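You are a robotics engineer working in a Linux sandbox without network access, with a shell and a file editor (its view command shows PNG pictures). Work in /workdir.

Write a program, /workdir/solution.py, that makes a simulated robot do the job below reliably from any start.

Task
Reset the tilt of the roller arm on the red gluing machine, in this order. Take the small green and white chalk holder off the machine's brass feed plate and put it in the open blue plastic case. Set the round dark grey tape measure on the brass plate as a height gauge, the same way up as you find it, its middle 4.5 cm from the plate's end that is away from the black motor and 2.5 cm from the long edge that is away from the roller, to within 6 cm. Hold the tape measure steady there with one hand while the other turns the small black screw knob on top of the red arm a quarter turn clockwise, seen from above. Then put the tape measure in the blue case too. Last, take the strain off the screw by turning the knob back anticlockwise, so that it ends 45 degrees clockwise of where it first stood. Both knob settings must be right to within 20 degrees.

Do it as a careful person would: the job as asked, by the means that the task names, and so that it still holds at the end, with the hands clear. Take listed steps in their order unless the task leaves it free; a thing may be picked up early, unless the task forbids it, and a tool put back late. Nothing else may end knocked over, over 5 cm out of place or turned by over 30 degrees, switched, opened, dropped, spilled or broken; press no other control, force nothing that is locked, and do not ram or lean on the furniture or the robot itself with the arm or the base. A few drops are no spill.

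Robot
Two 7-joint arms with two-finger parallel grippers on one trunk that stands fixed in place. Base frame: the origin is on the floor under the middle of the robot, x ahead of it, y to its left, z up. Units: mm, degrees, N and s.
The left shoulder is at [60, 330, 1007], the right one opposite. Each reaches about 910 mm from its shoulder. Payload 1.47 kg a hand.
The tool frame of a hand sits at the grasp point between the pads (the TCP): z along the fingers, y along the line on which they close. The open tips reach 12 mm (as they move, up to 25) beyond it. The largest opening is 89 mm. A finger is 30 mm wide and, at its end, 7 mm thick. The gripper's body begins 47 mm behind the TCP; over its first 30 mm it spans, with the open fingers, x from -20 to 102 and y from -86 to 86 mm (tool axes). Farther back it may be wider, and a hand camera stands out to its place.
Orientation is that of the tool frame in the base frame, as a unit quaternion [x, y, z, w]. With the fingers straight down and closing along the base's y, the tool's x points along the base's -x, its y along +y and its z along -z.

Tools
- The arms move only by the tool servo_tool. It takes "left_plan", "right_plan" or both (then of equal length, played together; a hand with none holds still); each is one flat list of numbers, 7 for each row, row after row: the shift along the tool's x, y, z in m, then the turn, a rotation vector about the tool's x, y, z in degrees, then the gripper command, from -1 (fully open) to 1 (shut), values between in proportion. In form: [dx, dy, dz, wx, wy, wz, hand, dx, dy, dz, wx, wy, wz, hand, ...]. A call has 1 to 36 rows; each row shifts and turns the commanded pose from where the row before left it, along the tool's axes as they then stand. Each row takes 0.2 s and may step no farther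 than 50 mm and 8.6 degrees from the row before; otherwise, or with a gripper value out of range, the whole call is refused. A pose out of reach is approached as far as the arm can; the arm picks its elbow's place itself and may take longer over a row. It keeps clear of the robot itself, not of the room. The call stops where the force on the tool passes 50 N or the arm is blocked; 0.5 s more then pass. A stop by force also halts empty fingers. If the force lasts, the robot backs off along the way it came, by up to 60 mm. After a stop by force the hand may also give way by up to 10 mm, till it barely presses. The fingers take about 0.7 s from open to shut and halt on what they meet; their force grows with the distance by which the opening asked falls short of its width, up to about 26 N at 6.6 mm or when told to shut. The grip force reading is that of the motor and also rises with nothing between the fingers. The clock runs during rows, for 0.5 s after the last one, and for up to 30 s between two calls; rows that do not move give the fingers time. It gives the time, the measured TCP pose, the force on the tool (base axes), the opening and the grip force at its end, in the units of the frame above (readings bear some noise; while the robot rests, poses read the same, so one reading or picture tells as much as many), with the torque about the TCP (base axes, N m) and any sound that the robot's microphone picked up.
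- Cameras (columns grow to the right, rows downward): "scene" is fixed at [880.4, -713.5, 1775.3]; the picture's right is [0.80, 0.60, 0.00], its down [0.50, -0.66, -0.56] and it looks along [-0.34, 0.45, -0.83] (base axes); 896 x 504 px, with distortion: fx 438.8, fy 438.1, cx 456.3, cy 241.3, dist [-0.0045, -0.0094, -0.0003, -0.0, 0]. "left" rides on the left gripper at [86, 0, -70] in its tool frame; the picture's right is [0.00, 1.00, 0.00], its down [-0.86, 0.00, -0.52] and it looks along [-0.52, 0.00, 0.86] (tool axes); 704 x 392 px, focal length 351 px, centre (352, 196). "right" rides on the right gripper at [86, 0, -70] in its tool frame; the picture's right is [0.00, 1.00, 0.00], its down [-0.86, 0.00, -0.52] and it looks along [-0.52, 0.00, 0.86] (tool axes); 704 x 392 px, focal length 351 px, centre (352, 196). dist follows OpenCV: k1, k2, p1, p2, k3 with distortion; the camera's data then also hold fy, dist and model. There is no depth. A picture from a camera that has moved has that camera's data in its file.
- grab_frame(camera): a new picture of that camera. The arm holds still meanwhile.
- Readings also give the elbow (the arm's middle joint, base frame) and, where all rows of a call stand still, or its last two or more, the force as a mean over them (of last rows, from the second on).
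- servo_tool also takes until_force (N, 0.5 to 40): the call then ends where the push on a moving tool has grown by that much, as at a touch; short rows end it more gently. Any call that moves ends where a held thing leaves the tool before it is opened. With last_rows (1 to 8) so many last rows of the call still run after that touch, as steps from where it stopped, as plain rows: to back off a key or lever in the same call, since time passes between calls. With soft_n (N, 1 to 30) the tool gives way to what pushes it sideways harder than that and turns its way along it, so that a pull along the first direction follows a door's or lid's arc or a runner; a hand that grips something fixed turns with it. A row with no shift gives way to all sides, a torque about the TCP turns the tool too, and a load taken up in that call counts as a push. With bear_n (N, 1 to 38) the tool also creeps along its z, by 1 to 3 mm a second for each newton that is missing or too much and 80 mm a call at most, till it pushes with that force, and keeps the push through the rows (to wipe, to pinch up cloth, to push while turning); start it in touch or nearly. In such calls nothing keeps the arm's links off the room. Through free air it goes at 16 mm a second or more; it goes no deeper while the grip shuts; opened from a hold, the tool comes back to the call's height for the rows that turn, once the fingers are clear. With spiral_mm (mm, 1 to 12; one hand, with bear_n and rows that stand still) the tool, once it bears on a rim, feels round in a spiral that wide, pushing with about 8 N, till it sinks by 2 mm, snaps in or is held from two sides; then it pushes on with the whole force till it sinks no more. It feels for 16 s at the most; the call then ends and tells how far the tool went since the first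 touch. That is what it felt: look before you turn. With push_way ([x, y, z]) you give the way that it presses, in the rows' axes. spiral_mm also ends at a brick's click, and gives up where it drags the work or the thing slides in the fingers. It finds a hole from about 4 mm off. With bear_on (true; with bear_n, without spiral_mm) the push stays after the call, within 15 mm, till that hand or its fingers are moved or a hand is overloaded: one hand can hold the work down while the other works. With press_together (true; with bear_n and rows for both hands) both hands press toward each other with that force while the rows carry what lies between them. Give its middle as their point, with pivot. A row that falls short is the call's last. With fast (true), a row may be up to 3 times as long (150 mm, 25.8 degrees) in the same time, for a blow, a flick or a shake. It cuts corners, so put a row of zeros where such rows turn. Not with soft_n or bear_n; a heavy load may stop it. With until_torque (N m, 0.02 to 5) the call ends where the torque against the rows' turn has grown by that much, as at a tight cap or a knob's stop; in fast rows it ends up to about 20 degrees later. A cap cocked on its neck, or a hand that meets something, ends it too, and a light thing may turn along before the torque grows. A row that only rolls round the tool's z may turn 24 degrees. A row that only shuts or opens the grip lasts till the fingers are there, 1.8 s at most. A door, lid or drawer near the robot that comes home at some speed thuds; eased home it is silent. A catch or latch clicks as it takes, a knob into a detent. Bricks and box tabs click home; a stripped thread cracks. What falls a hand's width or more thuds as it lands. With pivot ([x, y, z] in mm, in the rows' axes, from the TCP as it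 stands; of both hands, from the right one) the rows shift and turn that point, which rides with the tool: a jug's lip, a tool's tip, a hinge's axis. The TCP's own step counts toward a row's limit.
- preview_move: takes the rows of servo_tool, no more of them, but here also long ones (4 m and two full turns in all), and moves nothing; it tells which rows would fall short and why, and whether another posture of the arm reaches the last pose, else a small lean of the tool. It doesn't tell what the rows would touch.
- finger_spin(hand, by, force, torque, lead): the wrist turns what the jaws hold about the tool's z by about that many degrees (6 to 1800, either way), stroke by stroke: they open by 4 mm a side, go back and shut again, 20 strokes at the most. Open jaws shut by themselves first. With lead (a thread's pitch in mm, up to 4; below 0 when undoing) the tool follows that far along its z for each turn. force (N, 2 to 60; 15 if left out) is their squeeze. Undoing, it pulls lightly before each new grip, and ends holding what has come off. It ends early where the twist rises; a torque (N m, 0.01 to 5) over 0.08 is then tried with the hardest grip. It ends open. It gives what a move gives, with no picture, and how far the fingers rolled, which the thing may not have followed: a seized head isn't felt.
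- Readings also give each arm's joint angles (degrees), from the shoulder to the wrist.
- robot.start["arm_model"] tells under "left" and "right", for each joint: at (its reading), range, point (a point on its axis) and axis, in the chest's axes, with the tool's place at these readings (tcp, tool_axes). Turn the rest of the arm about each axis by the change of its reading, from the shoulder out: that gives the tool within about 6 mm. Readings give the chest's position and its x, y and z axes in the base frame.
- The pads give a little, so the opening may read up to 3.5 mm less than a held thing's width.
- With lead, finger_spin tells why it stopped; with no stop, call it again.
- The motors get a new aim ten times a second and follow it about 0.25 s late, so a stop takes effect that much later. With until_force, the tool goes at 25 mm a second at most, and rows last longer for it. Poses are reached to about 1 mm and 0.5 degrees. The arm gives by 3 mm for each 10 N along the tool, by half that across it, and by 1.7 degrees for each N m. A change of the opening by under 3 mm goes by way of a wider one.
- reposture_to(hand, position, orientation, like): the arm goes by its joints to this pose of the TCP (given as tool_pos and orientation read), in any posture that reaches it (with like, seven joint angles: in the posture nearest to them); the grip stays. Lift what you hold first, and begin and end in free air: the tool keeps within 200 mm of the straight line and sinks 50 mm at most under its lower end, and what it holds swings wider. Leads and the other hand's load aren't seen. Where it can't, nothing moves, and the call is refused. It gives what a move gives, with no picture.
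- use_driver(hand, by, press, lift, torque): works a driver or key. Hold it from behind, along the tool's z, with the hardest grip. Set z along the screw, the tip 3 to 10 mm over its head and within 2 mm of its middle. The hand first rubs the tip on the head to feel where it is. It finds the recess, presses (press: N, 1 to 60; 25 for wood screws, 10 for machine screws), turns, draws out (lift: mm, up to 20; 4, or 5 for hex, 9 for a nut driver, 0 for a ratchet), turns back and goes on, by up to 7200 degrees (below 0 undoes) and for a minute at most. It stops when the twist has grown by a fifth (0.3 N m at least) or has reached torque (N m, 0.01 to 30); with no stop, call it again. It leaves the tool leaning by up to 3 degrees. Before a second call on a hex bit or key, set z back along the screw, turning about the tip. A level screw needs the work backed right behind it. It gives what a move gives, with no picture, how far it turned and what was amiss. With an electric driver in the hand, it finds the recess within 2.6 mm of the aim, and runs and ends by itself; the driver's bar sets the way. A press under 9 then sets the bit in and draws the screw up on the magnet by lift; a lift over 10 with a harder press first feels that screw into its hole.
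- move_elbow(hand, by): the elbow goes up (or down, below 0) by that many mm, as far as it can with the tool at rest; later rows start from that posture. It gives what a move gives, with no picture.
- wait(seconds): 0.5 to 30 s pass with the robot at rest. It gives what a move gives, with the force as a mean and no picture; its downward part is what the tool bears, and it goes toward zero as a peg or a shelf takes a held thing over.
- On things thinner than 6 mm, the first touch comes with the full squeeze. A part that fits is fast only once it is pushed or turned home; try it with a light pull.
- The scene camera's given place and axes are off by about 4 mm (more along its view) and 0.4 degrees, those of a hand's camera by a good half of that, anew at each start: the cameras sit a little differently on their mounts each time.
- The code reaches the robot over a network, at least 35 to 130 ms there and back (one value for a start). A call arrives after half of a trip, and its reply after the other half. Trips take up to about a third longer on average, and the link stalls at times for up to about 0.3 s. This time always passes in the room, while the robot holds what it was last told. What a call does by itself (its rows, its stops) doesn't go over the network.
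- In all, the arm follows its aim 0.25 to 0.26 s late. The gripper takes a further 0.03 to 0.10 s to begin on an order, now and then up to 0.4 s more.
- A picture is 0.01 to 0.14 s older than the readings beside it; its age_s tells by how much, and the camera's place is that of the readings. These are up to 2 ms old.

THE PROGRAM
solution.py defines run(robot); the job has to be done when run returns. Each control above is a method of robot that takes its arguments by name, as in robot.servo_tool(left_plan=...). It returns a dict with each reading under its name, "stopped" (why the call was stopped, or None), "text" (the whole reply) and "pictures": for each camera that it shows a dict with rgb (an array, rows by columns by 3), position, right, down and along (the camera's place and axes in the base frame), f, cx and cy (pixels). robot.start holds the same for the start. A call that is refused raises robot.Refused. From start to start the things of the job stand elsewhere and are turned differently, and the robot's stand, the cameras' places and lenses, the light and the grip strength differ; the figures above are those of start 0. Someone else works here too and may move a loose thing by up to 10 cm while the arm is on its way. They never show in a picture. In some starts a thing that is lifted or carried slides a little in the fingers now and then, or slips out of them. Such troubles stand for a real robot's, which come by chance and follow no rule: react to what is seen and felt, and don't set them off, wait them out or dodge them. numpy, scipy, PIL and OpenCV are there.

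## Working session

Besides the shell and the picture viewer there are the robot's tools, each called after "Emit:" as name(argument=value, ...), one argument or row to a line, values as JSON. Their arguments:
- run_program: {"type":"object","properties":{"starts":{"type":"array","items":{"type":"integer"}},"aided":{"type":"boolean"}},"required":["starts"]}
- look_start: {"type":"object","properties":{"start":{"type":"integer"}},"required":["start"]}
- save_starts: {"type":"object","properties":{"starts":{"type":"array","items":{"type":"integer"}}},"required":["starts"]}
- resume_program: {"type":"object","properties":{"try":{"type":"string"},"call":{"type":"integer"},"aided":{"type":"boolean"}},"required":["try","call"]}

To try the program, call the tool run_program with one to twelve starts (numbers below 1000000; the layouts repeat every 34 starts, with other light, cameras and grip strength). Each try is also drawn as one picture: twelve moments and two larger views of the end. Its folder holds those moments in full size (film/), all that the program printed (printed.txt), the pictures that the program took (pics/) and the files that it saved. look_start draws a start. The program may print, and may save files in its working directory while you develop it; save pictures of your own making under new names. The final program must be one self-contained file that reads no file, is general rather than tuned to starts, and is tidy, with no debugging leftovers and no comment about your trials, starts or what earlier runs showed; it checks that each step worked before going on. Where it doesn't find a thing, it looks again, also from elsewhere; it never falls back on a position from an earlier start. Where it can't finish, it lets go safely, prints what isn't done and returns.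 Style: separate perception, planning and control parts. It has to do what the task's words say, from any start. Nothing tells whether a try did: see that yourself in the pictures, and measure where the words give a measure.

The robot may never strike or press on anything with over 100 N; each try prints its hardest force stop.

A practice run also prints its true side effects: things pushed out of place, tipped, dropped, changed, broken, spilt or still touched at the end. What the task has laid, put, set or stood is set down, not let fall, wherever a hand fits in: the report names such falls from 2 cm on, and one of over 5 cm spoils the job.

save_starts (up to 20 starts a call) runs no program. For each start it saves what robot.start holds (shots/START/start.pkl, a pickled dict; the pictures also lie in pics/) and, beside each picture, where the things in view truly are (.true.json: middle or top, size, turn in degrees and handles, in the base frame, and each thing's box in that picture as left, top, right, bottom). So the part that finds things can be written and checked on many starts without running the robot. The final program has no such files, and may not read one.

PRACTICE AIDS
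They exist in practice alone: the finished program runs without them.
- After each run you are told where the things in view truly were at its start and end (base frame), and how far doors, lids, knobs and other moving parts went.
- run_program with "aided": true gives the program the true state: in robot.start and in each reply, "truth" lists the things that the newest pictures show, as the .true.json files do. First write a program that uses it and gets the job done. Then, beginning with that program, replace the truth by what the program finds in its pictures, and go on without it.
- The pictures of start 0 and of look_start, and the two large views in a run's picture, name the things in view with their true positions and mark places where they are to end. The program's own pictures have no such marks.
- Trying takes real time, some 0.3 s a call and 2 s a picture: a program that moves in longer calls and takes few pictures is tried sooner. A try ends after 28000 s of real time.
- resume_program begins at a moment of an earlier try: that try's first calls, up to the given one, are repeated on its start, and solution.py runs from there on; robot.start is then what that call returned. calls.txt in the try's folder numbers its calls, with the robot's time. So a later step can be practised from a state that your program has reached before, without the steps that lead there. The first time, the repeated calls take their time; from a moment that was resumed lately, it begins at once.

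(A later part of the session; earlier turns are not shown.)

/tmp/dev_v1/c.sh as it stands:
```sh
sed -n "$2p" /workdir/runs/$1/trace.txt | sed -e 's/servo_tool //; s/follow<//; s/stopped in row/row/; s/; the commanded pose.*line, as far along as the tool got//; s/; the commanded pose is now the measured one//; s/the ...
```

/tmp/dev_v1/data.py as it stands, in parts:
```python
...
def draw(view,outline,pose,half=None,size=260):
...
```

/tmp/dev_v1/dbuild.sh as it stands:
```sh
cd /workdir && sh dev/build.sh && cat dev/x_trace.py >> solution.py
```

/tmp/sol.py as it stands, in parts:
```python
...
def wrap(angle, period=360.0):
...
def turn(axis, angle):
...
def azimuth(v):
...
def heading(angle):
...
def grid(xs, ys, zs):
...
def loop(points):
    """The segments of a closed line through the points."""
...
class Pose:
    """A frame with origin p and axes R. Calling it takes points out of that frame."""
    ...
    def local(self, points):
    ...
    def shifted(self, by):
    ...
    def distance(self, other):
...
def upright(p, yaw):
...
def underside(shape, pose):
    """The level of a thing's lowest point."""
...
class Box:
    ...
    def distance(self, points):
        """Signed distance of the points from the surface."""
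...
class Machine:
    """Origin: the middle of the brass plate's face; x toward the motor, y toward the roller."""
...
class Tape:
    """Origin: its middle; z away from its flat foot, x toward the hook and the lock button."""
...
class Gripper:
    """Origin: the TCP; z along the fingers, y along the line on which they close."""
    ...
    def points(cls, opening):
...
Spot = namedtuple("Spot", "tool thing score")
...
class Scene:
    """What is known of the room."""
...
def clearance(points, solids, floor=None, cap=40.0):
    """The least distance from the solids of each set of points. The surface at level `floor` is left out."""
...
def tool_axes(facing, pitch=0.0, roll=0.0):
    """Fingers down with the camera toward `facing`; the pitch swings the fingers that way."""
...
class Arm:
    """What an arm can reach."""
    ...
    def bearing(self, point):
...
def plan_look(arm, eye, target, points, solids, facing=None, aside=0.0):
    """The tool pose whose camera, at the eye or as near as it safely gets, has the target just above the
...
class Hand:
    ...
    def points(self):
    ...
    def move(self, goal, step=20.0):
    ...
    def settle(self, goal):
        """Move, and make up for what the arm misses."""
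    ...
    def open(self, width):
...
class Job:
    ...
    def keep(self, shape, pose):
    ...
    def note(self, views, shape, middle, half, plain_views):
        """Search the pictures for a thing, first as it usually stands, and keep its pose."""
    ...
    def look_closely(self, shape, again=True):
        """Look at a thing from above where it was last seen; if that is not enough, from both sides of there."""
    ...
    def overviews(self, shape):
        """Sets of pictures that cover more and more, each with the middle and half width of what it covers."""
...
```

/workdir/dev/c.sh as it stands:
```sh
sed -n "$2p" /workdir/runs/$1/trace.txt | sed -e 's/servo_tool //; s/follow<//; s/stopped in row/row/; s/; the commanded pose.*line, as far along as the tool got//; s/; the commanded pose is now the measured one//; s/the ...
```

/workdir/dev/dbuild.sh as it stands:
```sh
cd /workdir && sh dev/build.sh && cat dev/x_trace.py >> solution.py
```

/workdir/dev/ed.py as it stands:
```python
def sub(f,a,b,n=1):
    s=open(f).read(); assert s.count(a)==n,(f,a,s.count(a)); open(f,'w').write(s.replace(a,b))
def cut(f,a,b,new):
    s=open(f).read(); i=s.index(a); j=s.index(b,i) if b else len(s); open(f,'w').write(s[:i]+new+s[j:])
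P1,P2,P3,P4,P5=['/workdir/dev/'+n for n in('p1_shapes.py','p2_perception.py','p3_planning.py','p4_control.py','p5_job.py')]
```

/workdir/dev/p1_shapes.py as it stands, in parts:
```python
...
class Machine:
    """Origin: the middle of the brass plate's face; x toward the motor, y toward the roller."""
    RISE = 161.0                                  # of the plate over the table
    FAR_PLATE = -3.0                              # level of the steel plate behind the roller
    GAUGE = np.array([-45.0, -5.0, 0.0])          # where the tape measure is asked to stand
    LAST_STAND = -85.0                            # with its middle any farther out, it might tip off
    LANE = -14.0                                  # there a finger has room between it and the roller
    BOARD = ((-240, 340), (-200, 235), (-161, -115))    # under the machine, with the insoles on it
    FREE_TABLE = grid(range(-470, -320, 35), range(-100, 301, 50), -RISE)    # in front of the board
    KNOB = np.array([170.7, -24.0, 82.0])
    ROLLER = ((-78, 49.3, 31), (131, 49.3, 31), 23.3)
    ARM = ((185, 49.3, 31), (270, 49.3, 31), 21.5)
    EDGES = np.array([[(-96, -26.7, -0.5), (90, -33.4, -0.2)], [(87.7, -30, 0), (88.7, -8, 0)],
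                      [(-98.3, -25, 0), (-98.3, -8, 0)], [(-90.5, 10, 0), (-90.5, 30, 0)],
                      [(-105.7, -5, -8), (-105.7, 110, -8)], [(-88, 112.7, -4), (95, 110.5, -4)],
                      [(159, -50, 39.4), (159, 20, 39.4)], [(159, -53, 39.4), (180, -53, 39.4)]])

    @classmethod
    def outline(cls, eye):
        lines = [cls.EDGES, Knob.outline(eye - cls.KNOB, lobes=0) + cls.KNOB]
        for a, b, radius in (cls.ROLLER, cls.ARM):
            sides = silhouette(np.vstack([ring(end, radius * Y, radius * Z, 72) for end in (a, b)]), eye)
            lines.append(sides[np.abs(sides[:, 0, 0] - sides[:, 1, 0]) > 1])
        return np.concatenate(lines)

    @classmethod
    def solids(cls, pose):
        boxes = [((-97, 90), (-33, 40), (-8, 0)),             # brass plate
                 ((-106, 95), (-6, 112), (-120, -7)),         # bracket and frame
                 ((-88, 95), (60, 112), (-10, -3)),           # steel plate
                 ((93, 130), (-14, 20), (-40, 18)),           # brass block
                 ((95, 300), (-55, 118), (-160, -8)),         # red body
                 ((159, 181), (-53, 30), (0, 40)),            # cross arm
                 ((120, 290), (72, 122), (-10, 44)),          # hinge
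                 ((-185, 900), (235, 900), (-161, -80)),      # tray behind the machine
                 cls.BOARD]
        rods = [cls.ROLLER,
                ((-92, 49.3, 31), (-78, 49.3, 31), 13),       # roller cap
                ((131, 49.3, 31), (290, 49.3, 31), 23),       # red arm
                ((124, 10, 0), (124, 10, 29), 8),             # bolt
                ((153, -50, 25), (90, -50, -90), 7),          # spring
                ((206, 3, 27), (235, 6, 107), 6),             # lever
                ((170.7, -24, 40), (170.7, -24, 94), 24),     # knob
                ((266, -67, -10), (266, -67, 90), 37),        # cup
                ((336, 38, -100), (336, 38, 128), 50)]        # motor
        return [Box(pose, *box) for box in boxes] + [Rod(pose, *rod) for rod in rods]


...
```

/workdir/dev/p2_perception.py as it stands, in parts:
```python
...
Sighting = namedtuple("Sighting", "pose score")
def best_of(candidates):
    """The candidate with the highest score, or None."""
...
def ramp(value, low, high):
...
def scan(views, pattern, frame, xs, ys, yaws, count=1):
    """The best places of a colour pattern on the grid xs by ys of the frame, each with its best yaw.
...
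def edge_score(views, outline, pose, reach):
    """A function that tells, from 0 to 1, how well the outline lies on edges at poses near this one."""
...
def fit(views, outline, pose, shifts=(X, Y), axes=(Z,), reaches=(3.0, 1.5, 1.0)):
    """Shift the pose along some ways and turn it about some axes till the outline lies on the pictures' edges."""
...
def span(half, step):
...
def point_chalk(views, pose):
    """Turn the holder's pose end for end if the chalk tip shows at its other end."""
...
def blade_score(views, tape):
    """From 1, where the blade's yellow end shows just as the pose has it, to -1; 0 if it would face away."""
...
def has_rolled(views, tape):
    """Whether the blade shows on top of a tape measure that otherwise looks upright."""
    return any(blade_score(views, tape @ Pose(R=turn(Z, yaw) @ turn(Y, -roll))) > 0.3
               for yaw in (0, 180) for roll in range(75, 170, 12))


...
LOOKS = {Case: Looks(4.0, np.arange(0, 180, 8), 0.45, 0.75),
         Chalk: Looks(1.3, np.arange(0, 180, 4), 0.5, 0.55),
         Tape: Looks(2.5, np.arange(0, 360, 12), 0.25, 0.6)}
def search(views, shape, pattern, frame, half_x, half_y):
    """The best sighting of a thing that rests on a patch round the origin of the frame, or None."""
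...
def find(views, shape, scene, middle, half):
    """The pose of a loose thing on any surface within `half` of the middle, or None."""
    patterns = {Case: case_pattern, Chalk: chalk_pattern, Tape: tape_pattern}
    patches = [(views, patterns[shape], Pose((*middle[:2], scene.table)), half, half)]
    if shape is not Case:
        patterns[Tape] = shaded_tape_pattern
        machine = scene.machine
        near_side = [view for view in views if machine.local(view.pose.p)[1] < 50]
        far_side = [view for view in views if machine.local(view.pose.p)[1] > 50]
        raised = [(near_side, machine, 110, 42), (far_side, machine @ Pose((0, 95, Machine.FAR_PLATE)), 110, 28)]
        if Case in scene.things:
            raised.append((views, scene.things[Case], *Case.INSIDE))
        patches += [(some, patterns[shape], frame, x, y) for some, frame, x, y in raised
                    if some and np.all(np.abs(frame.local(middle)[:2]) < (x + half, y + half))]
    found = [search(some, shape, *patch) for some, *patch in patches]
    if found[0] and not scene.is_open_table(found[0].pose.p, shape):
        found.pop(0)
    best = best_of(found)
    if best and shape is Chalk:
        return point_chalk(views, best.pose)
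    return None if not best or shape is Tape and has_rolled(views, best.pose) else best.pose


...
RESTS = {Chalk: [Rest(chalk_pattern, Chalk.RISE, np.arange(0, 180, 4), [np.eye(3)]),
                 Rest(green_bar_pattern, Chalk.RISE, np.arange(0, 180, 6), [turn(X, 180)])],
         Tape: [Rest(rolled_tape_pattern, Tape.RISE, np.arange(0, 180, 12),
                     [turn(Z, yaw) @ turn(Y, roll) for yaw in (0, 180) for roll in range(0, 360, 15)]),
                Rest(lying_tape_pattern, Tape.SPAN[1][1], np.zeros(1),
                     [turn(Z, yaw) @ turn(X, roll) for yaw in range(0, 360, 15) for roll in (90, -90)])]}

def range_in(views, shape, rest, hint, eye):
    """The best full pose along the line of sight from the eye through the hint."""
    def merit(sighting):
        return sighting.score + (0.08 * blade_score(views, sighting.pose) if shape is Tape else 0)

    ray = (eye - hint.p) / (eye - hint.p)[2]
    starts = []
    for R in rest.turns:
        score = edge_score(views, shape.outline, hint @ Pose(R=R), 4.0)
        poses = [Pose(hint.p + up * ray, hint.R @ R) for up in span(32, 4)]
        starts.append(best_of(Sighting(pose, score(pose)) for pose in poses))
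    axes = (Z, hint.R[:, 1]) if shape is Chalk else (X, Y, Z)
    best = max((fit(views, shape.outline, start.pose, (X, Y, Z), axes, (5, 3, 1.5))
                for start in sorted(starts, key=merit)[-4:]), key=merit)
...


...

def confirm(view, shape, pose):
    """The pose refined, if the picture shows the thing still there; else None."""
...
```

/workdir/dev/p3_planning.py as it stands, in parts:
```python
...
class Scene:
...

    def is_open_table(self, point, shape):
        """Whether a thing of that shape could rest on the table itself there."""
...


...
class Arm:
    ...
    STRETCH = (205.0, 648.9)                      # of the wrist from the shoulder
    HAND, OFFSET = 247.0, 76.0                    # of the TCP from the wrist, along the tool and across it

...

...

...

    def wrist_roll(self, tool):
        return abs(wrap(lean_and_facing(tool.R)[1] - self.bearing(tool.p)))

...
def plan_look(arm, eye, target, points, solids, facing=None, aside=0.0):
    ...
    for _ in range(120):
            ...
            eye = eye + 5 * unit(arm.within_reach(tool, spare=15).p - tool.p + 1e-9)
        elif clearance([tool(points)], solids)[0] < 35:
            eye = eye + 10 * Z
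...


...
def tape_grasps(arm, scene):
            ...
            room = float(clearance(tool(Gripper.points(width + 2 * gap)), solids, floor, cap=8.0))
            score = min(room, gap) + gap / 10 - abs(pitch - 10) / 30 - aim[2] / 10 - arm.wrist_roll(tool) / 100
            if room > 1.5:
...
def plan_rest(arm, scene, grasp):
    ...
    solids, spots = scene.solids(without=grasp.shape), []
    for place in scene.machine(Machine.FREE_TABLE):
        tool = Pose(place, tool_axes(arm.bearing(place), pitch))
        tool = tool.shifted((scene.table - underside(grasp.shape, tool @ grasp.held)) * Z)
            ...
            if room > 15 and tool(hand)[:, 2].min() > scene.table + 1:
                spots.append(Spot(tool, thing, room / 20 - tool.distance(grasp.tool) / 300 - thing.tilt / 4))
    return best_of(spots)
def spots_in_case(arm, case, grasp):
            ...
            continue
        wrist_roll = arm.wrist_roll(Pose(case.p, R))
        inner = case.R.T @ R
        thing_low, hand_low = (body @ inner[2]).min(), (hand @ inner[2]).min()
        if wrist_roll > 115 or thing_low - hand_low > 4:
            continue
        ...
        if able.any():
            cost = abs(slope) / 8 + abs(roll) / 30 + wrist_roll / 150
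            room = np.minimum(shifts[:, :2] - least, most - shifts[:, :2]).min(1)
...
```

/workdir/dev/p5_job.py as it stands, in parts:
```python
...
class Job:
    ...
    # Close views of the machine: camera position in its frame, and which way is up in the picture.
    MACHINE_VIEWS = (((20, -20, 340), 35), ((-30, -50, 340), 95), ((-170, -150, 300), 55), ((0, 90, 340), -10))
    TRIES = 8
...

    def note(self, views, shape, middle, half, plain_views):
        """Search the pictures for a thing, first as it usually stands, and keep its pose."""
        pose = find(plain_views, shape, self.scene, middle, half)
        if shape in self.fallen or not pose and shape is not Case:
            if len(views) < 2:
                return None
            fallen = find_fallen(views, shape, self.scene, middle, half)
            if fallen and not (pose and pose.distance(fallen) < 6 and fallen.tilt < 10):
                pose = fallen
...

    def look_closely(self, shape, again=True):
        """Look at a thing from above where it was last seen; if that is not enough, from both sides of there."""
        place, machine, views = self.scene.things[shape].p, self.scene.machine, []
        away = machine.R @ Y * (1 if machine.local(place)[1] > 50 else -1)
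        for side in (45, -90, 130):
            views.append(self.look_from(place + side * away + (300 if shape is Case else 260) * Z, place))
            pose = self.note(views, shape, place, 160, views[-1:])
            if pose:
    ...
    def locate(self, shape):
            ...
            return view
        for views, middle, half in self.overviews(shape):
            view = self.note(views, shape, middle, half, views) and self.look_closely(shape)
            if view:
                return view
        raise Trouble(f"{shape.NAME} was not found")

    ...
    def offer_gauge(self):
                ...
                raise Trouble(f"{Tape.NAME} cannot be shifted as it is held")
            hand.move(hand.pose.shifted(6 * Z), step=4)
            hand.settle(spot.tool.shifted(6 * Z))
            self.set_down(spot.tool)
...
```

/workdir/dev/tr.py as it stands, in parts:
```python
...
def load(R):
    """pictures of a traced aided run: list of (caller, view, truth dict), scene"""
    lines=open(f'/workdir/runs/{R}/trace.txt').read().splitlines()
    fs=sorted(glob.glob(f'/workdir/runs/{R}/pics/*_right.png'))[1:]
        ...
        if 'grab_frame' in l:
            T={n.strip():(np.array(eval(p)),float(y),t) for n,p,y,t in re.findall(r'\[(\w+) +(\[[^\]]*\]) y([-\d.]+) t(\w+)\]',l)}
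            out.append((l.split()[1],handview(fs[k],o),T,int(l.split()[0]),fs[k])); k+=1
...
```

```bash
cd /workdir/dev; cat logs.py | head -30; cat > t15.py <<'E'
from tr import *
ims=[]
for R,ns in (('017_start0',(144,146,171,173)),('017_start2',(110,112,114))):
    out,scene=load(R)
    for c,v,T,n,f in out:
        if n in ns:
            p=upright(T['tape'][0],T['tape'][1])
            q=p @ Pose(R=turn(Z, 180) @ turn(Y, -75))
            def ol(eye): 
                g=Tape.BLADE + grid(0, (-6,6), (-10,10)); return loop(g[[0,1,3,2]])
            ims.append(draw(v,ol,q,half=60,size=250))
ims.append(ims[0]*0)
cv2.imwrite('m0.png',np.vstack([np.hstack(ims[:4]),np.hstack(ims[4:8])]))
E
python t15.py
```

```text
import json, glob, numpy as np
def entries(run):
    L=json.load(open(f'/workdir/runs/{run}/log.json'))
    fs=sorted(glob.glob(f'/workdir/runs/{run}/pics/*_right.json'))
    pos=[np.array(json.load(open(f))['position']) for f in fs]
    k=0
    for e in L:
        while np.linalg.norm(pos[k]-e['cam'])>0.11: k+=1
        e['file']=fs[k][:-5]+'.png'; k+=1
    return L
if __name__=='__main__':
    import sys
    for e in entries(sys.argv[1]): print(e['tag'],e['file'][-13:-10],end='; ')
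```

View /workdir/dev/m0.png

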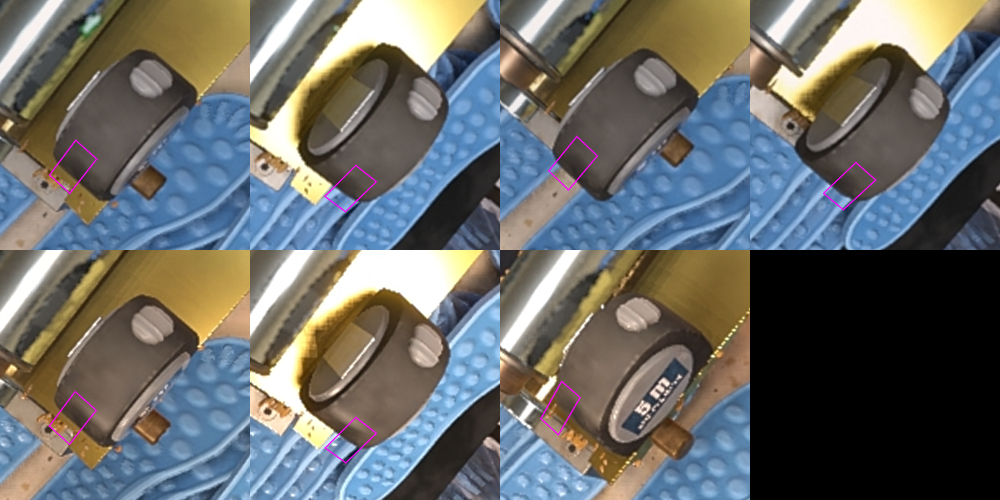

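```bash
cd /workdir/dev; python - <<'E'
from ed import *
sub(P2,"for yaw in (0, 180) for roll in range(75, 170, 12))","for yaw in (0, 180) for roll in range(94, 150, 12))")
sub(P2,'''        near_side = [view for view in views if machine.local(view.pose.p)[1] < 50]
        far_side = [view for view in views if machine.local(view.pose.p)[1] > 50]
''','''        near_side = [view for view in views if shape is Tape or machine.local(view.pose.p)[1] < 50]
        far_side = [view for view in views if shape is Tape or machine.local(view.pose.p)[1] > 50]
''')
cut(P2,'def range_in(','def confirm(','''def likeness(views, shape, pose):
    """The pose with how well it explains the pictures."""
    blade = blade_score(views, pose) if shape is Tape else 0
    return Sighting(pose, edge_score(views, shape.outline, pose, 2.0)(pose) + 0.08 * blade)


def range_in(views, shape, rest, hint, eye):
    """The best full pose along the line of sight from the eye through the hint."""
    ray = (eye - hint.p) / (eye - hint.p)[2]
    starts = []
    for R in rest.turns:
        score = edge_score(views, shape.outline, hint @ Pose(R=R), 4.0)
        pose = max((Pose(hint.p + up * ray, hint.R @ R) for up in span(32, 4)), key=score)
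        starts.append(Sighting(pose, score(pose) + (0.08 * blade_score(views, pose) if shape is Tape else 0)))
    axes = (Z, hint.R[:, 1]) if shape is Chalk else (X, Y, Z)
    return best_of(likeness(views, shape, fit(views, shape.outline, start.pose, (X, Y, Z), axes, (5, 3, 1.5)).pose)
                   for start in sorted(starts, key=lambda start: start.score)[-4:])


def find_fallen(views, shape, scene, middle, half, plain):
    """The pose of a thing that may lie any way up at any level, or None. It takes two pictures or more.

    `plain` is its pose, if any, supposing that it stands as usual; that one is kept unless another is better.
    """
    looks, hints = LOOKS[shape], []
    steps = span(half, max(looks.step, half / 200))
    for view, rest, level in itertools.product(views, RESTS[shape], scene.table + np.array([5, 35, Machine.RISE])):
        hint, = scan([view], rest.pattern, Pose((*middle[:2], level + rest.rise)), steps, steps, rest.yaws)
        if hint.score > looks.pattern_needed:
            hints.append((hint, rest, view.pose.p))
    found = [range_in(views, shape, rest, hint.pose, eye)
             for hint, rest, eye in sorted(hints, key=lambda item: -item[0].score)[:4]]
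    best = best_of(seen for seen in found if seen.score > looks.edges_needed and scene.could_rest(shape, seen.pose))
    if plain and (not best or best.pose.distance(plain) < 6 and best.pose.tilt < 10
                  or likeness(views, shape, plain).score > best.score - 0.02):
        return plain
    if not best:
        return None
    pose = best.pose.shifted(max(0, scene.table - underside(shape, best.pose)) * Z)
    return point_chalk(views, pose) if shape is Chalk else pose


''')
sub(P3,'''    def is_open_table(''','''    def could_rest(self, shape, pose):
        """Whether a thing could lie so: over the table, and neither in the machine nor afloat."""
        x, y, _ = self.machine.local(pose.p)
        level, solids = underside(shape, pose), Machine.solids(self.machine)
        sunk = clearance(pose.p[None], solids[:-2]) < 0 or level < self.table - 6
        afloat = level > self.table + 35 and clearance(pose(shape.POINTS), solids) > 15
        return Machine.TABLE[0][0] < x < Machine.TABLE[0][1] and y > Machine.TABLE[1][0] and not sunk and not afloat

    def is_open_table(''')
sub(P3,'''        sunk = clearance(pose.p[None], solids[:-2]) < 0''','''        sunk = clearance(pose.p[None], Machine.parts(self.machine)) < 0''')
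sub(P1,'''    FREE_TABLE = grid''','''    TRAY = ((-185, 900), (235, 900), (-161, -80))       # behind the machine
    TABLE = ((-600, 220), (-230, 900))                  # as far as the right arm reaches
    FREE_TABLE = grid''')
sub(P1,'''    @classmethod
    def solids(cls, pose):
        boxes = [((-97''','''    @classmethod
    def solids(cls, pose):
        return cls.parts(pose) + [Box(pose, *cls.BOARD), Box(pose, *cls.TRAY)]

    @classmethod
    def parts(cls, pose):
        boxes = [((-97''')
sub(P1,'''(-10, 44)),          # hinge
                 ((-185, 900), (235, 900), (-161, -80)),      # tray behind the machine
                 cls.BOARD]''','''(-10, 44))]          # hinge''')
# wrist bend
sub(P3,'''    def wrist_roll(self, tool):''','''    def wrist_bend(self, tool):
        """By how much the fingers point below the line of the forearm. Near zero, the wrist winds up."""
        out = heading(self.bearing(tool.p))
        wrist = tool.p - self.HAND * tool.R[:, 2] - self.OFFSET * np.cross(tool.R[:, 2], np.cross(out, Z)) - self.shoulder
        (upper, fore), reach = self.LINKS, np.linalg.norm(wrist)
        fold = np.arccos(np.clip((reach ** 2 + fore ** 2 - upper ** 2) / (2 * reach * fore), -1, 1))
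        forearm = np.degrees(np.arccos(wrist[2] / reach) + fold) + self.CRANK
        return 180 - np.degrees(np.arctan2(tool.R[:, 2] @ heading(azimuth(wrist)), -tool.R[2, 2])) - forearm

    def strain(self, tool):
        """A cost for poses that twist the wrist far or nearly straighten it."""
        return self.wrist_roll(tool) / 120 + 2 * ramp(-self.wrist_bend(tool), -20, 0)

    def wrist_roll(self, tool):''')
sub(P3,'''    HAND, OFFSET = 247.0''','''    LINKS, CRANK = (297.7, 351.2), 12.75          # upper arm and forearm; the forearm's axis against its line
    HAND, OFFSET = 247.0''')
sub(P3,'''        elif clearance([tool(points)], solids)[0] < 35:''','''        elif arm.wrist_bend(tool) < 24:
            eye = eye + 5 * heading(arm.bearing(target))
        elif clearance([tool(points)], solids)[0] < 35:''')
sub(P3,"aim[2] / 10 - arm.wrist_roll(tool) / 100","aim[2] / 10 - arm.strain(tool)")
sub(P3,"cost = abs(slope) / 8 + abs(roll) / 30 + wrist_roll / 150","cost = abs(slope) / 8 + abs(roll) / 30 + arm.strain(Pose(places[0], R))")
sub(P3,'''        wrist_roll = arm.wrist_roll(Pose(case.p, R))
''','')
sub(P3,"if wrist_roll > 115 or thing_low","if arm.wrist_roll(Pose(case.p, R)) > 115 or thing_low")
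sub(P3,'''    for place in scene.machine(Machine.FREE_TABLE):
        tool = Pose(place, tool_axes(arm.bearing(place), pitch))''','''    for place, swing in itertools.product(scene.machine(Machine.FREE_TABLE), (0, -50, 50, -85, 85)):
        tool = Pose(place, tool_axes(arm.bearing(place) + swing, pitch))''')
sub(P3,'''                spots.append(Spot(tool, thing, room / 20 - tool.distance(grasp.tool) / 300 - thing.tilt / 4))''','''                cost = tool.distance(grasp.tool) / 300 + thing.tilt / 4 + 2 * arm.strain(tool)
                spots.append(Spot(tool, thing, room / 20 - cost))''')
# job
cut(P5,'    def note(self','    def look_closely','''    def note(self, views, shape, middle, half, plain_views):
        """Search the pictures for a thing, first as it usually stands, and keep its pose."""
        pose = next(filter(None, (find(some, shape, self.scene, middle, half) for some in plain_views)), None)
        if shape in self.fallen or not pose and shape is not Case:
            pose = len(views) > 1 and find_fallen(views, shape, self.scene, middle, half, pose)
        return self.keep(shape, pose)

''')
sub(P5,"pose = self.note(views, shape, place, 160, views[-1:])","pose = self.note(views, shape, place, 160, [[view] for view in views])")
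sub(P5,'''        for views, middle, half in self.overviews(shape):
            view = self.note(views, shape, middle, half, views) and self.look_closely(shape)
            if view:
                return view
''','''        last_seen = self.scene.things.get(shape)
        for views, middle, half in self.overviews(shape):
            view = self.note(views, shape, middle, half, [views]) and self.look_closely(shape)
            if view:
                return view
            self.keep(shape, last_seen)
''')
sub(P5,"hand.move(hand.pose.shifted(6 * Z), step=4)\n            hand.settle(spot.tool.shifted(6 * Z))","hand.move(hand.pose.shifted(12 * Z), step=4)\n            hand.move(spot.tool.shifted(12 * Z), step=10)")
E
cat > t16.py <<'E'
from data import *
import re
st=pickle.load(open('/workdir/shots/0/start.pkl','rb')); arm=Arm(st,'right')
print(arm.wrist_bend(Pose(arm.shoulder+380*heading(-5)+190*Z,tool_axes(-5,20))),'77')
print(arm.wrist_bend(Pose((448,-83.6,824.7),tool_axes(32,10))),'24')
print(arm.wrist_bend(Pose((883,-554,1029.5),tool_axes(-10,50))),'35')
print(arm.wrist_bend(Pose((737,-393,970),tool_axes(-47,10))),'69')
print(arm.wrist_bend(Pose((448,-83.6,765),tool_axes(32,60))),'neg')
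m=upright((779,-416,881),-45); sc=Scene(m)
for eye,up in Job.MACHINE_VIEWS:
    t=plan_look(arm,m(eye),m((40,20,0)),Gripper.points(89),sc.solids(),wrap(m.yaw+up)); print(eye,m.local((t@Gripper.CAMERA).p),arm.wrist_bend(t))
for p in ((412,-163,753),(380,-300,753),(450,-81,753),(509,21,724)):
  for side in (45,-90,130):
    p=np.array(p,float); t=plan_look(arm,p+side*(m.R@-Y)+260*Z,p,Gripper.points(89),sc.solids()); print(p,side,(t@Gripper.CAMERA).p-p,round(arm.wrist_bend(t)))
E
python t16.py; grep -n "find_fallen" t*.py x*.py; cat t10.py
```

```text
83.42722928780896 77
39.61398394744364 24
45.97272247229482 35
86.64748376378472 69
-47.7073879478734 neg
(20, -20, 340) [ 20. -20. 340.] 77.26194165637138
(-30, -50, 340) [-30. -50. 340.] 82.1059000875521
(-170, -150, 300) [-94.6 -92.2 300. ] 24.960371170234097
(0, 90, 340) [-42.6  47.8 340. ] 86.46425511201159
[ 412. -163.  753.] 45 [  9.4 -13.7 260. ] 33
[ 412. -163.  753.] -90 [ 63.6  63.6 260. ] 57
[ 412. -163.  753.] 130 [ 21.  -51.3 260. ] 34
[ 380. -300.  753.] 45 [ 38.2 -30.3 260. ] 42
[ 380. -300.  753.] -90 [ 63.6  63.6 260. ] 52
[ 380. -300.  753.] 130 [  16.8 -108.3  260. ] 46
[450. -81. 753.] 45 [-14.9 -21.1 260. ] 25
[450. -81. 753.] -90 [ 63.6  63.6 260. ] 64
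[450. -81. 753.] 130 [ -5.4 -41.8 260. ] 25
[509.  21. 724.] 45 [-16.1 -19.5 260. ] 25
[509.  21. 724.] -90 [ 63.6  63.6 260. ] 87
[509.  21. 724.] 130 [ -9.2 -27.3 260. ] 25
t10.py:11:        t0=time.time(); p=find_fallen(W,Tape,sc,mid,half)
x_trace.py:67:    for name in ("find", "find_fallen", "confirm"):
from t8 import *
import sys
ims=[]
for R,tags in (('016_start34',('turned0','turned1','lying')),('016_start1',('turned0',))):
  L=entries(R)
  for tag in tags:
    E=[e for e in L if e['tag']==tag]; V=[cal(e) for e in E]; t=E[0]['truth']['tape measure']; sc=Scene(Pose(*E[0]['machine']))
    c=np.array(t['centre'])
    print(R,tag,t['tilt'],t['yaw'],'plain:',[(p:=find([v],Tape,sc,c,160)) and round(fit([v],Tape.outline,p).score,2) for v in V[:3]])
    for W,half,mid in ((V[:2],160,c+(30,20,0)),(V[3:],450,np.array([570,-140,0.]))):
        t0=time.time(); p=find_fallen(W,Tape,sc,mid,half)
        print('   ',p and (p.p-c,round(p.tilt),round(p.yaw),round(fit(W,Tape.outline,p,reaches=(1,)).score,2)),round(time.time()-t0,1))
        ims+=[draw(v,Tape.outline,p or Pose(c),60,200) for v in W[-2:]]
cv2.imwrite('m0.png',np.vstack([np.hstack(ims[k:k+8]) for k in (0,8)]))
```

```bash
cd /workdir/dev; python - <<'E'
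from ed import *
cut(P3,'        out = heading(self.bearing(tool.p))\n        wrist','        (upper, fore)','''        along = tool.R[:, 2]
        across = np.cross(along, heading(self.bearing(tool.p) + 90))
        wrist = tool.p - self.HAND * along + self.OFFSET * across - self.shoulder
''')
sub(P3,"np.arctan2(tool.R[:, 2] @ heading(azimuth(wrist)), -tool.R[2, 2])","np.arctan2(along @ heading(azimuth(wrist)), -along[2])")
sub('t10.py',"find_fallen(W,Tape,sc,mid,half)","find_fallen(W,Tape,sc,mid,half,find(W,Tape,sc,mid,half))")
E
python t16.py
```

```text
83.42722928780896 77
39.61398394744364 24
45.97272247229482 35
86.64748376378472 69
-47.7073879478734 neg
(20, -20, 340) [ 20. -20. 340.] 77.26194165637138
(-30, -50, 340) [-30. -50. 340.] 82.1059000875521
(-170, -150, 300) [-94.6 -92.2 300. ] 24.960371170234097
(0, 90, 340) [-42.6  47.8 340. ] 86.46425511201159
[ 412. -163.  753.] 45 [  9.4 -13.7 260. ] 33
[ 412. -163.  753.] -90 [ 63.6  63.6 260. ] 57
[ 412. -163.  753.] 130 [ 21.  -51.3 260. ] 34
[ 380. -300.  753.] 45 [ 38.2 -30.3 260. ] 42
[ 380. -300.  753.] -90 [ 63.6  63.6 260. ] 52
[ 380. -300.  753.] 130 [  16.8 -108.3  260. ] 46
[450. -81. 753.] 45 [-14.9 -21.1 260. ] 25
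[450. -81. 753.] -90 [ 63.6  63.6 260. ] 64
[450. -81. 753.] 130 [ -5.4 -41.8 260. ] 25
[509.  21. 724.] 45 [-16.1 -19.5 260. ] 25
[509.  21. 724.] -90 [ 63.6  63.6 260. ] 87
[509.  21. 724.] 130 [ -9.2 -27.3 260. ] 25
```

```bash
cd /workdir/dev; sed -i 's/self.HAND \* along + self.OFFSET \* across/self.HAND * along - self.OFFSET * across/' p3_planning.py; python t16.py; python t10.py; python t14.py 017_start0 017_start2
```

```text
76.9103495608756 77
24.565664949089808 24
25.321340337461635 35
69.80437285996815 69
-79.39790521535423 neg
(20, -20, 340) [ 20. -20. 340.] 52.16504359545344
(-30, -50, 340) [-30. -50. 340.] 60.44600473101099
(-170, -150, 300) [-35.1 -46.5 300. ] 24.43023268122272
(0, 90, 340) [-42.6  47.8 340. ] 79.98213816079335
[ 412. -163.  753.] 45 [  9.4 -13.7 260. ] 29
[ 412. -163.  753.] -90 [ 63.6  63.6 260. ] 51
[ 412. -163.  753.] 130 [ 21.  -51.3 260. ] 30
[ 380. -300.  753.] 45 [ 38.2 -30.3 260. ] 46
[ 380. -300.  753.] -90 [ 63.6  63.6 260. ] 53
[ 380. -300.  753.] 130 [  16.8 -108.3  260. ] 52
[450. -81. 753.] 45 [ 14.6  -2.3 260. ] 26
[450. -81. 753.] -90 [ 63.6  63.6 260. ] 52
[450. -81. 753.] 130 [ 24.1 -23.  260. ] 25
[509.  21. 724.] 45 [ 19.4   8.2 260. ] 25
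[509.  21. 724.] -90 [ 63.6  63.6 260. ] 54
[509.  21. 724.] 130 [ 26.3   0.4 260. ] 26
016_start34 turned0 101 -3.0 plain: [None, None, None]
    (array([0.5, 0.2, 1.1]), 98, -6, 0.77) 16.3
    (array([0.2, 0.7, 7.5]), 101, 13, 0.8) 36.0
016_start34 turned1 155 -6.0 plain: [0.62, None, None]
    (array([0.3, 0.2, 0.6]), 155, -5, 0.69) 16.6
    (array([-0.3,  0.9,  5.4]), 138, 178, 0.72) 34.5
016_start34 lying 90 9.0 plain: [None, None, None]
    (array([-0.1,  0.7,  2.4]), 92, 8, 0.82) 13.9
    (array([0.5, 0.8, 4. ]), 92, 9, 0.89) 26.4
016_start1 turned0 101 33.0 plain: [None, None, None]
    (array([ 0.6, -0.1, -0.3]), 95, 50, 0.81) 19.7
    (array([0.8, 1.2, 2.8]), 99, 27, 0.85) 42.0
017_start0 144 [-0.1  0.4 -0.7 -0.1] (1, 180, 75)
017_start0 146 [ 0.1 -1.4 -0.7  1.2] (0, 180, 159)
017_start0 148 [ 0.   0.4 -0.7  0. ] (1, 180, 75)
017_start0 150 [ 0.7 -1.6 -0.7  1.3] (0, 180, 159)
017_start0 171 [ 0.6  0.4 -0.7 -0.2] (0, 180, 159)
017_start0 173 [ 0.2 -1.  -0.7  0.7] (0, 180, 159)
017_start0 175 [ 0.6 -0.  -0.7  0. ] (0, 180, 159)
017_start0 177 [ 0.2 -1.  -0.7  1.1] (0, 180, 159)
017_start0 195 [ 0.4  0.4 -0.7  0.3] (0, 180, 159)
017_start0 253 [ 0.7  0.5 -0.7  0.1] (0, 180, 159)
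017_start2 110 [1.9 0.9 0.3 0. ] (1, 180, 75)
017_start2 112 None 0
017_start2 114 None 0
017_start2 135 None 0
017_start2 137 None 0
```

```bash
cd /workdir/dev; cat > t16.py <<'E'
from data import *
st=pickle.load(open('/workdir/shots/0/start.pkl','rb')); arm=Arm(st,'right')
for mp in ((779,-416,881),(743,-452,881)):
  m=upright(mp,-45); sc=Scene(m)
  for eye,up in Job.MACHINE_VIEWS+(((20,-150,300),0),((40,-150,300),20),((40,-150,300),90),((-20,-170,290),-20),((-150,-60,300),-20),((-120,60,300),-40)):
    t=plan_look(arm,m(eye),m((40,20,0)),Gripper.points(89),sc.solids(),wrap(m.yaw+up)); print(eye,up,m.local((t@Gripper.CAMERA).p),round(arm.wrist_bend(t)),t.p,round(arm.wrist_roll(t)))
E
python t16.py
```

```text
(20, -20, 340) 35 [ 20. -20. 340.] 52 [ 740.9 -431.  1117.7] 3
(-30, -50, 340) 95 [-30. -50. 340.] 60 [ 718.9 -470.2 1117.7] 66
(-170, -150, 300) 55 [-35.1 -46.5 300. ] 24 [ 704.4 -435.6 1072. ] 21
(0, 90, 340) -10 [-42.6  47.8 340. ] 80 [ 764.5 -333.3 1113.2] 54
(20, -150, 300) 0 [  20. -150.  300.] 31 [ 690.  -468.7 1093.1] 40
(40, -150, 300) 20 [  40. -150.  300.] 30 [ 691.2 -491.  1087.9] 19
(40, -150, 300) 90 [  40. -150.  300.] 64 [ 703.8 -547.8 1070.2] 64
(-20, -170, 290) -20 [ -20. -170.  290.] 26 [ 671.6 -450.1 1091.1] 61
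(-150, -60, 300) -20 [-150.  -60.  300.] 30 [ 670.4 -327.1 1080.7] 76
(-120, 60, 300) -40 [-129.9   48.7  300. ] 99 [ 752.  -282.8 1074.6] 96
(20, -20, 340) 35 [ 20. -20. 340.] 50 [ 704.9 -467.  1117.7] 1
(-30, -50, 340) 95 [-30. -50. 340.] 61 [ 682.9 -506.2 1117.7] 70
(-170, -150, 300) 55 [-29.7 -54.  300. ] 25 [ 667.4 -477.5 1071.6] 25
(0, 90, 340) -10 [-22.4  70.  340. ] 84 [ 749.3 -368.4 1115.1] 50
(20, -150, 300) 0 [  20. -150.  300.] 31 [ 654.  -504.7 1093.1] 36
(40, -150, 300) 20 [  40. -150.  300.] 32 [ 655.2 -527.  1087.9] 15
(40, -150, 300) 90 [  40. -150.  300.] 70 [ 667.8 -583.8 1070.2] 68
(-20, -170, 290) -20 [ -20. -170.  290.] 26 [ 635.6 -486.1 1091.1] 57
(-150, -60, 300) -20 [-150.  -60.  300.] 25 [ 634.4 -363.1 1080.7] 73
(-120, 60, 300) -40 [-120.   60.  300.] 87 [ 726.1 -318.6 1073.3] 92
```

```bash
cd /workdir/dev; python - <<'E'
from ed import *
sub(P5,"((-170, -150, 300), 55)","((20, -150, 300), 0)")
sub(P5,'''        away = machine.R @ Y * (1 if machine.local(place)[1] > 50 else -1)
''','''        away = heading(self.right.arm.bearing(place) - 90)
        if place[2] > machine.p[2] - 20:
            away = machine.R @ Y * (1 if machine.local(place)[1] > 50 else -1)
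''')
E
cat > s.py <<'E'
# compact summary of a traced run: python s.py RUN [from to]
import sys,re,numpy as np
R=sys.argv[1]; a,b=(int(sys.argv[2]),int(sys.argv[3])) if len(sys.argv)>3 else (0,10**6)
L=open(f'/workdir/runs/{R}/trace.txt').read().splitlines()
N={}
for l in open(f'/workdir/runs/{R}/notes.txt'):
    n,rest=l.split(' ',1); N.setdefault(int(n),[]).append(re.sub(r' +',' ',rest.strip()).replace('confirm','cf').replace('score ','s').replace('[ ','['))
key={'Chalk':'chalk','Tape':'tape','Case':'blue'}
for l in L:
    n=int(l.split()[0]); st=l.split()[1]
    if not a<=n<=b: continue
    T={k:(np.array(eval(p)),y,t) for k,p,y,t in re.findall(r'\[(\w+) +(\[[^\]]*\]) y([-\d.]+) t(\w+)\]',l)}
    if 'grab_frame' in l:
        out=[]
        for x in N.get(n,[]):
            w=x.split(); k=key[w[1]]; m=re.search(r'\[([^\]]*)\] y(-?\d+) t(\d+)',x); s=re.search(r' s(\d\.\d+) d ([\d.]+)',x)
            tr=T.get(k)
            if m and tr:
                p=np.array(m.group(1).split(),float); d=np.linalg.norm(p-tr[0]) if k!='chalk' else np.linalg.norm(p-tr[0]+4.5*np.array([np.cos(np.radians(float(tr[1]))),np.sin(np.radians(float(tr[1]))),0]))
                e=f"e{d:.0f}/{(float(m.group(2))-float(tr[1])+180)%360-180:.0f}"+(f" t{m.group(3)}/{tr[2]}" if int(m.group(3))>5 or tr[2] not in('None','0','1','2') else '')
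            else: e=m.group(0) if m else 'NONE'+(f" true{tr[0].tolist()} y{tr[1]} t{tr[2]}" if tr else '')
            out.append(f"{w[0]} {w[1]} {e}"+(f" s{s.group(1)}" if s else ''))
        k=re.search(r'rolle ([-\d.]+)',l)
        if out: print(n,'; '.join(out))
        elif 'knob' in st and k: print(n,'knob',k.group(1),end=' | ')
        continue
    m=re.search(r't=([\d.]+) p=(\[[^\]]*\]) F=(\[[^\]]*\]) o=([\d.]+)',l); J=re.search(r'J=(\[[^\]]*\])',l)
    odd=J and (abs(eval(J.group(1))[2])>70 or abs(eval(J.group(1))[4])>100)
    big=m and np.abs(eval(m.group(3))).max()>6.5
    if 'STOP' in l or '##' in l or 'REFUSED' in l or odd or big or (st.startswith('shut') and 'knob' not in st) or st.startswith('slide'):
        tail=l[l.index('STOP'):] if 'STOP' in l else l[l.index('##'):] if '##' in l else l[l.index('REFUSED'):] if 'REFUSED' in l else ''
        tail=re.sub(r'the force on the tool changed by as much as was asked.*','TOUCH',tail)
        print(n,'<'.join(st.replace('follow<','').split('<')[:3]),f"t{m.group(1)} {np.round(eval(m.group(2))).astype(int).tolist()} o{m.group(4)}" if m else '',m.group(3) if big else '',J.group(1) if odd else '',tail[:90])
print()
E
cd ..; sh dev/dbuild.sh; python -c "import solution"; python dev/s.py 017_start0 60 120
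```

```text
62 cf Tape e1/0 s0.73
63 shut<grip<fetch_tape t125.2 [411, -162, 768] o32.0   
64 lift<set_gauge t128.5 [411, -162, 849] o0.0   STOP stopped in row 9 (right hand): the held thing left the tool; the commanded pose is no
70 find Tape NONE true[421.0, -122.0, 736.0] y-167.0 t90
72 find Tape NONE true[421.0, -122.0, 736.0] y-167.0 t90; find_fallen Tape e4/1 t94/90
74 cf Tape NONE true[421.0, -122.0, 736.0] y-167.0 t90 s0.48
76 find Tape NONE true[421.0, -122.0, 736.0] y-167.0 t90
78 find Tape NONE true[421.0, -122.0, 736.0] y-167.0 t90; find_fallen Tape e4/-2 t93/90
80 cf Tape NONE true[421.0, -122.0, 736.0] y-167.0 t90 s0.45
84 cf Tape NONE true[421.0, -122.0, 736.0] y-167.0 t90 s0.38
85 shut<grip<fetch_tape t190.7 [420, -123, 752] o73.5   
87 travel<carry<put_aside t197.2 [447, -82, 807] o72.5  [-37, 19, 64, 152, -175, 40, 158] 
89 feel<set_down<put_aside t201.3 [449, -82, 760] o72.5   ## right hand out of reach, approached as far as the arm can: row 3 (row 3: joint 5 at its
91 travel<carry<put_aside t203.3 [448, -83, 808] o72.5  [-70, 85, 71, 155, -167, 52, 83] 
93 feel<set_down<put_aside t207.3 [448, -84, 765] o72.1   STOP stopped in row 2 (right hand): TOUCH
97 travel<look_from<look_closely t215.1 [437, -363, 1198] o81.9  [-98, 58, 143, 110, -50, 102, 42] 
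101 find Tape e1/1
103 find Tape e2/-1; find_fallen Tape e3/0
106 cf Tape e1/0 s0.76
110 cf Tape e2/2 s0.69
111 shut<grip<fetch_tape t255.6 [463, -74, 769] o32.0   
114 feel<set_down<set_gauge t267.2 [737, -395, 957] o32.0   STOP stopped in row 6 (right hand): TOUCH
118 feel<set_down<put_aside t278.0 [448, -83, 796] o32.0   STOP stopped in row 9 (right hand): TOUCH
```

Emit:
run_program(
  starts=[2,3,31,6],
  aided=true,
)

```text
start 2: the program ran to its end; ended at 503 s after 217 calls; force stops 0; side effects: none; picture: runs/018_start2/film.png
truly, at the start (base frame, mm): chalk holder middle [795.0, -464.0, 887.0], turned -54.0 degrees; blue case top [509.0, 21.0, 724.0], turned -179.0 degrees; tape measure middle [429.0, -231.0, 753.0], turned 48.0 degrees; brass feed plate top [779.0, -416.0, 881.0], turned -135.0 degrees; roller gap knob middle [883.0, -554.0, 963.0], turned to -0.0 degrees (shut -180.0, open 540.0)
truly, at the end (base frame, mm): chalk holder middle [509.0, 52.0, 729.0], turned 31.0 degrees; blue case top [509.0, 21.0, 724.0], turned -179.0 degrees; tape measure middle [506.0, 4.0, 757.0], turned 31.0 degrees; brass feed plate top [779.0, -416.0, 881.0], turned -135.0 degrees; roller gap knob middle [883.0, -554.0, 963.0], turned to 44.8 degrees (shut -180.0, open 540.0)
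truly, parts that move: roller gap knob turns from -180 (shut) to 540 (open) degrees: -0 at the start, -0.2 to 90 on the way, 44.8 at the end; pressure roller turns from 0 (shut) to 360 (open) degrees: 0 at the start, 0 to 0 on the way, 0 at the end; gap screw slides from -3 (shut) to 7 (open) mm: -0 at the start, -0 to 1 on the way, 0.5 at the end; glue roller turns from 0 (shut) to 360 (open) degrees: 0 at the start, 0 to 0 on the way, 0 at the end; glue valve turns from 65 (shut) to 0 (open) degrees: 65 at the start, 65 to 65 on the way, 65 at the end; pressure arm turns from 0 (shut) to 14 (open) degrees: -0 at the start, -0 to 0.5 on the way, 0.3 at the end
The job is done.

start 3: the program ran to its end; ended at 434 s after 207 calls; force stops 0; side effects: none; picture: runs/018_start3/film.png
truly, at the start (base frame, mm): chalk holder middle [793.0, -432.0, 887.0], turned -45.0 degrees; blue case top [470.0, -87.0, 724.0], turned 45.0 degrees; tape measure middle [367.0, -30.0, 753.0], turned -152.0 degrees; brass feed plate top [779.0, -416.0, 881.0], turned -135.0 degrees; roller gap knob middle [883.0, -554.0, 963.0], turned to -0.0 degrees (shut -180.0, open 540.0)
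truly, at the end (base frame, mm): chalk holder middle [477.0, -109.0, 729.0], turned 25.0 degrees; blue case top [470.0, -87.0, 724.0], turned 45.0 degrees; tape measure middle [452.0, -74.0, 757.0], turned -155.0 degrees; brass feed plate top [779.0, -416.0, 881.0], turned -135.0 degrees; roller gap knob middle [883.0, -554.0, 963.0], turned to 44.7 degrees (shut -180.0, open 540.0)
truly, parts that move: roller gap knob turns from -180 (shut) to 540 (open) degrees: -0 at the start, -0.4 to 89.8 on the way, 44.7 at the end; pressure roller turns from 0 (shut) to 360 (open) degrees: 0 at the start, 0 to 0 on the way, -0 at the end; gap screw slides from -3 (shut) to 7 (open) mm: -0 at the start, -0 to 1 on the way, 0.5 at the end; glue roller turns from 0 (shut) to 360 (open) degrees: 0 at the start, 0 to 0 on the way, 0 at the end; glue valve turns from 65 (shut) to 0 (open) degrees: 65 at the start, 65 to 65 on the way, 65 at the end; pressure arm turns from 0 (shut) to 14 (open) degrees: -0 at the start, -0 to 0.5 on the way, 0.3 at the end
Trouble: the chalk holder does not show where it was seen
The job is done.

start 31: the program ran to its end; ended at 606 s after 274 calls; force stops 0; side effects: none; picture: runs/018_start31/film.png
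truly, at the start (base frame, mm): chalk holder middle [756.0, -446.0, 887.0], turned -43.0 degrees; blue case top [484.0, 5.0, 724.0], turned -138.0 degrees; tape measure middle [330.0, -196.0, 753.0], turned 175.0 degrees; brass feed plate top [743.0, -452.0, 881.0], turned -135.0 degrees; roller gap knob middle [847.0, -590.0, 963.0], turned to -0.0 degrees (shut -180.0, open 540.0)
truly, at the end (base frame, mm): chalk holder middle [495.0, -17.0, 729.0], turned 32.0 degrees; blue case top [484.0, 5.0, 724.0], turned -138.0 degrees; tape measure middle [473.0, 24.0, 757.0], turned -149.0 degrees; brass feed plate top [743.0, -452.0, 881.0], turned -135.0 degrees; roller gap knob middle [847.0, -589.0, 963.0], turned to 43.5 degrees (shut -180.0, open 540.0)
truly, parts that move: roller gap knob turns from -180 (shut) to 540 (open) degrees: -0 at the start, -0.4 to 90 on the way, 43.5 at the end; pressure roller turns from 0 (shut) to 360 (open) degrees: 0 at the start, 0 to 0 on the way, -0 at the end; gap screw slides from -3 (shut) to 7 (open) mm: -0 at the start, -0 to 1 on the way, 0.5 at the end; glue roller turns from 0 (shut) to 360 (open) degrees: 0 at the start, 0 to 0 on the way, 0 at the end; glue valve turns from 65 (shut) to 0 (open) degrees: 65 at the start, 65 to 65 on the way, 65 at the end; pressure arm turns from 0 (shut) to 14 (open) degrees: -0 at the start, -0 to 0.5 on the way, 0.2 at the end
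Trouble: the chalk holder slipped out of the fingers
Trouble: the chalk holder does not show where it was seen
Trouble: the tape measure did not come to rest where it should
Trouble: the tape measure slipped out of the fingers
The job is done.

start 6: the program ran to its end; ended at 525 s after 267 calls; force stops 0; side effects: none; picture: runs/018_start6/film.png
truly, at the start (base frame, mm): chalk holder middle [790.0, -373.0, 884.0], turned -45.0 degrees; blue case top [449.0, -32.0, 724.0], turned -174.0 degrees; tape measure middle [420.0, -214.0, 753.0], turned 74.0 degrees; brass feed plate top [743.0, -452.0, 881.0], turned -135.0 degrees; roller gap knob middle [847.0, -590.0, 963.0], turned to -0.0 degrees (shut -180.0, open 540.0)
truly, at the end (base frame, mm): chalk holder middle [444.0, -59.0, 729.0], turned -15.0 degrees; blue case top [449.0, -32.0, 724.0], turned -174.0 degrees; tape measure middle [440.0, 3.0, 757.0], turned 7.0 degrees; brass feed plate top [743.0, -452.0, 881.0], turned -135.0 degrees; roller gap knob middle [847.0, -589.0, 963.0], turned to 44.9 degrees (shut -180.0, open 540.0)
truly, parts that move: roller gap knob turns from -180 (shut) to 540 (open) degrees: -0 at the start, -0 to 89.8 on the way, 44.9 at the end; pressure roller turns from 0 (shut) to 360 (open) degrees: 0 at the start, 0 to 0 on the way, -0 at the end; gap screw slides from -3 (shut) to 7 (open) mm: -0 at the start, -0 to 1 on the way, 0.5 at the end; glue roller turns from 0 (shut) to 360 (open) degrees: 0 at the start, 0 to 0 on the way, 0 at the end; glue valve turns from 65 (shut) to 0 (open) degrees: 65 at the start, 65 to 65 on the way, 65 at the end; pressure arm turns from 0 (shut) to 14 (open) degrees: -0 at the start, -0 to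 0.5 on the way, 0.3 at the end
Trouble: the chalk holder does not show where it was seen
Trouble: the fingers met something on the way to the chalk holder
Trouble: the fingers met something on the way to the chalk holder
Trouble: the fingers met something on the way to the chalk holder
Trouble: the fingers met something on the way to the chalk holder
The job is done.
```

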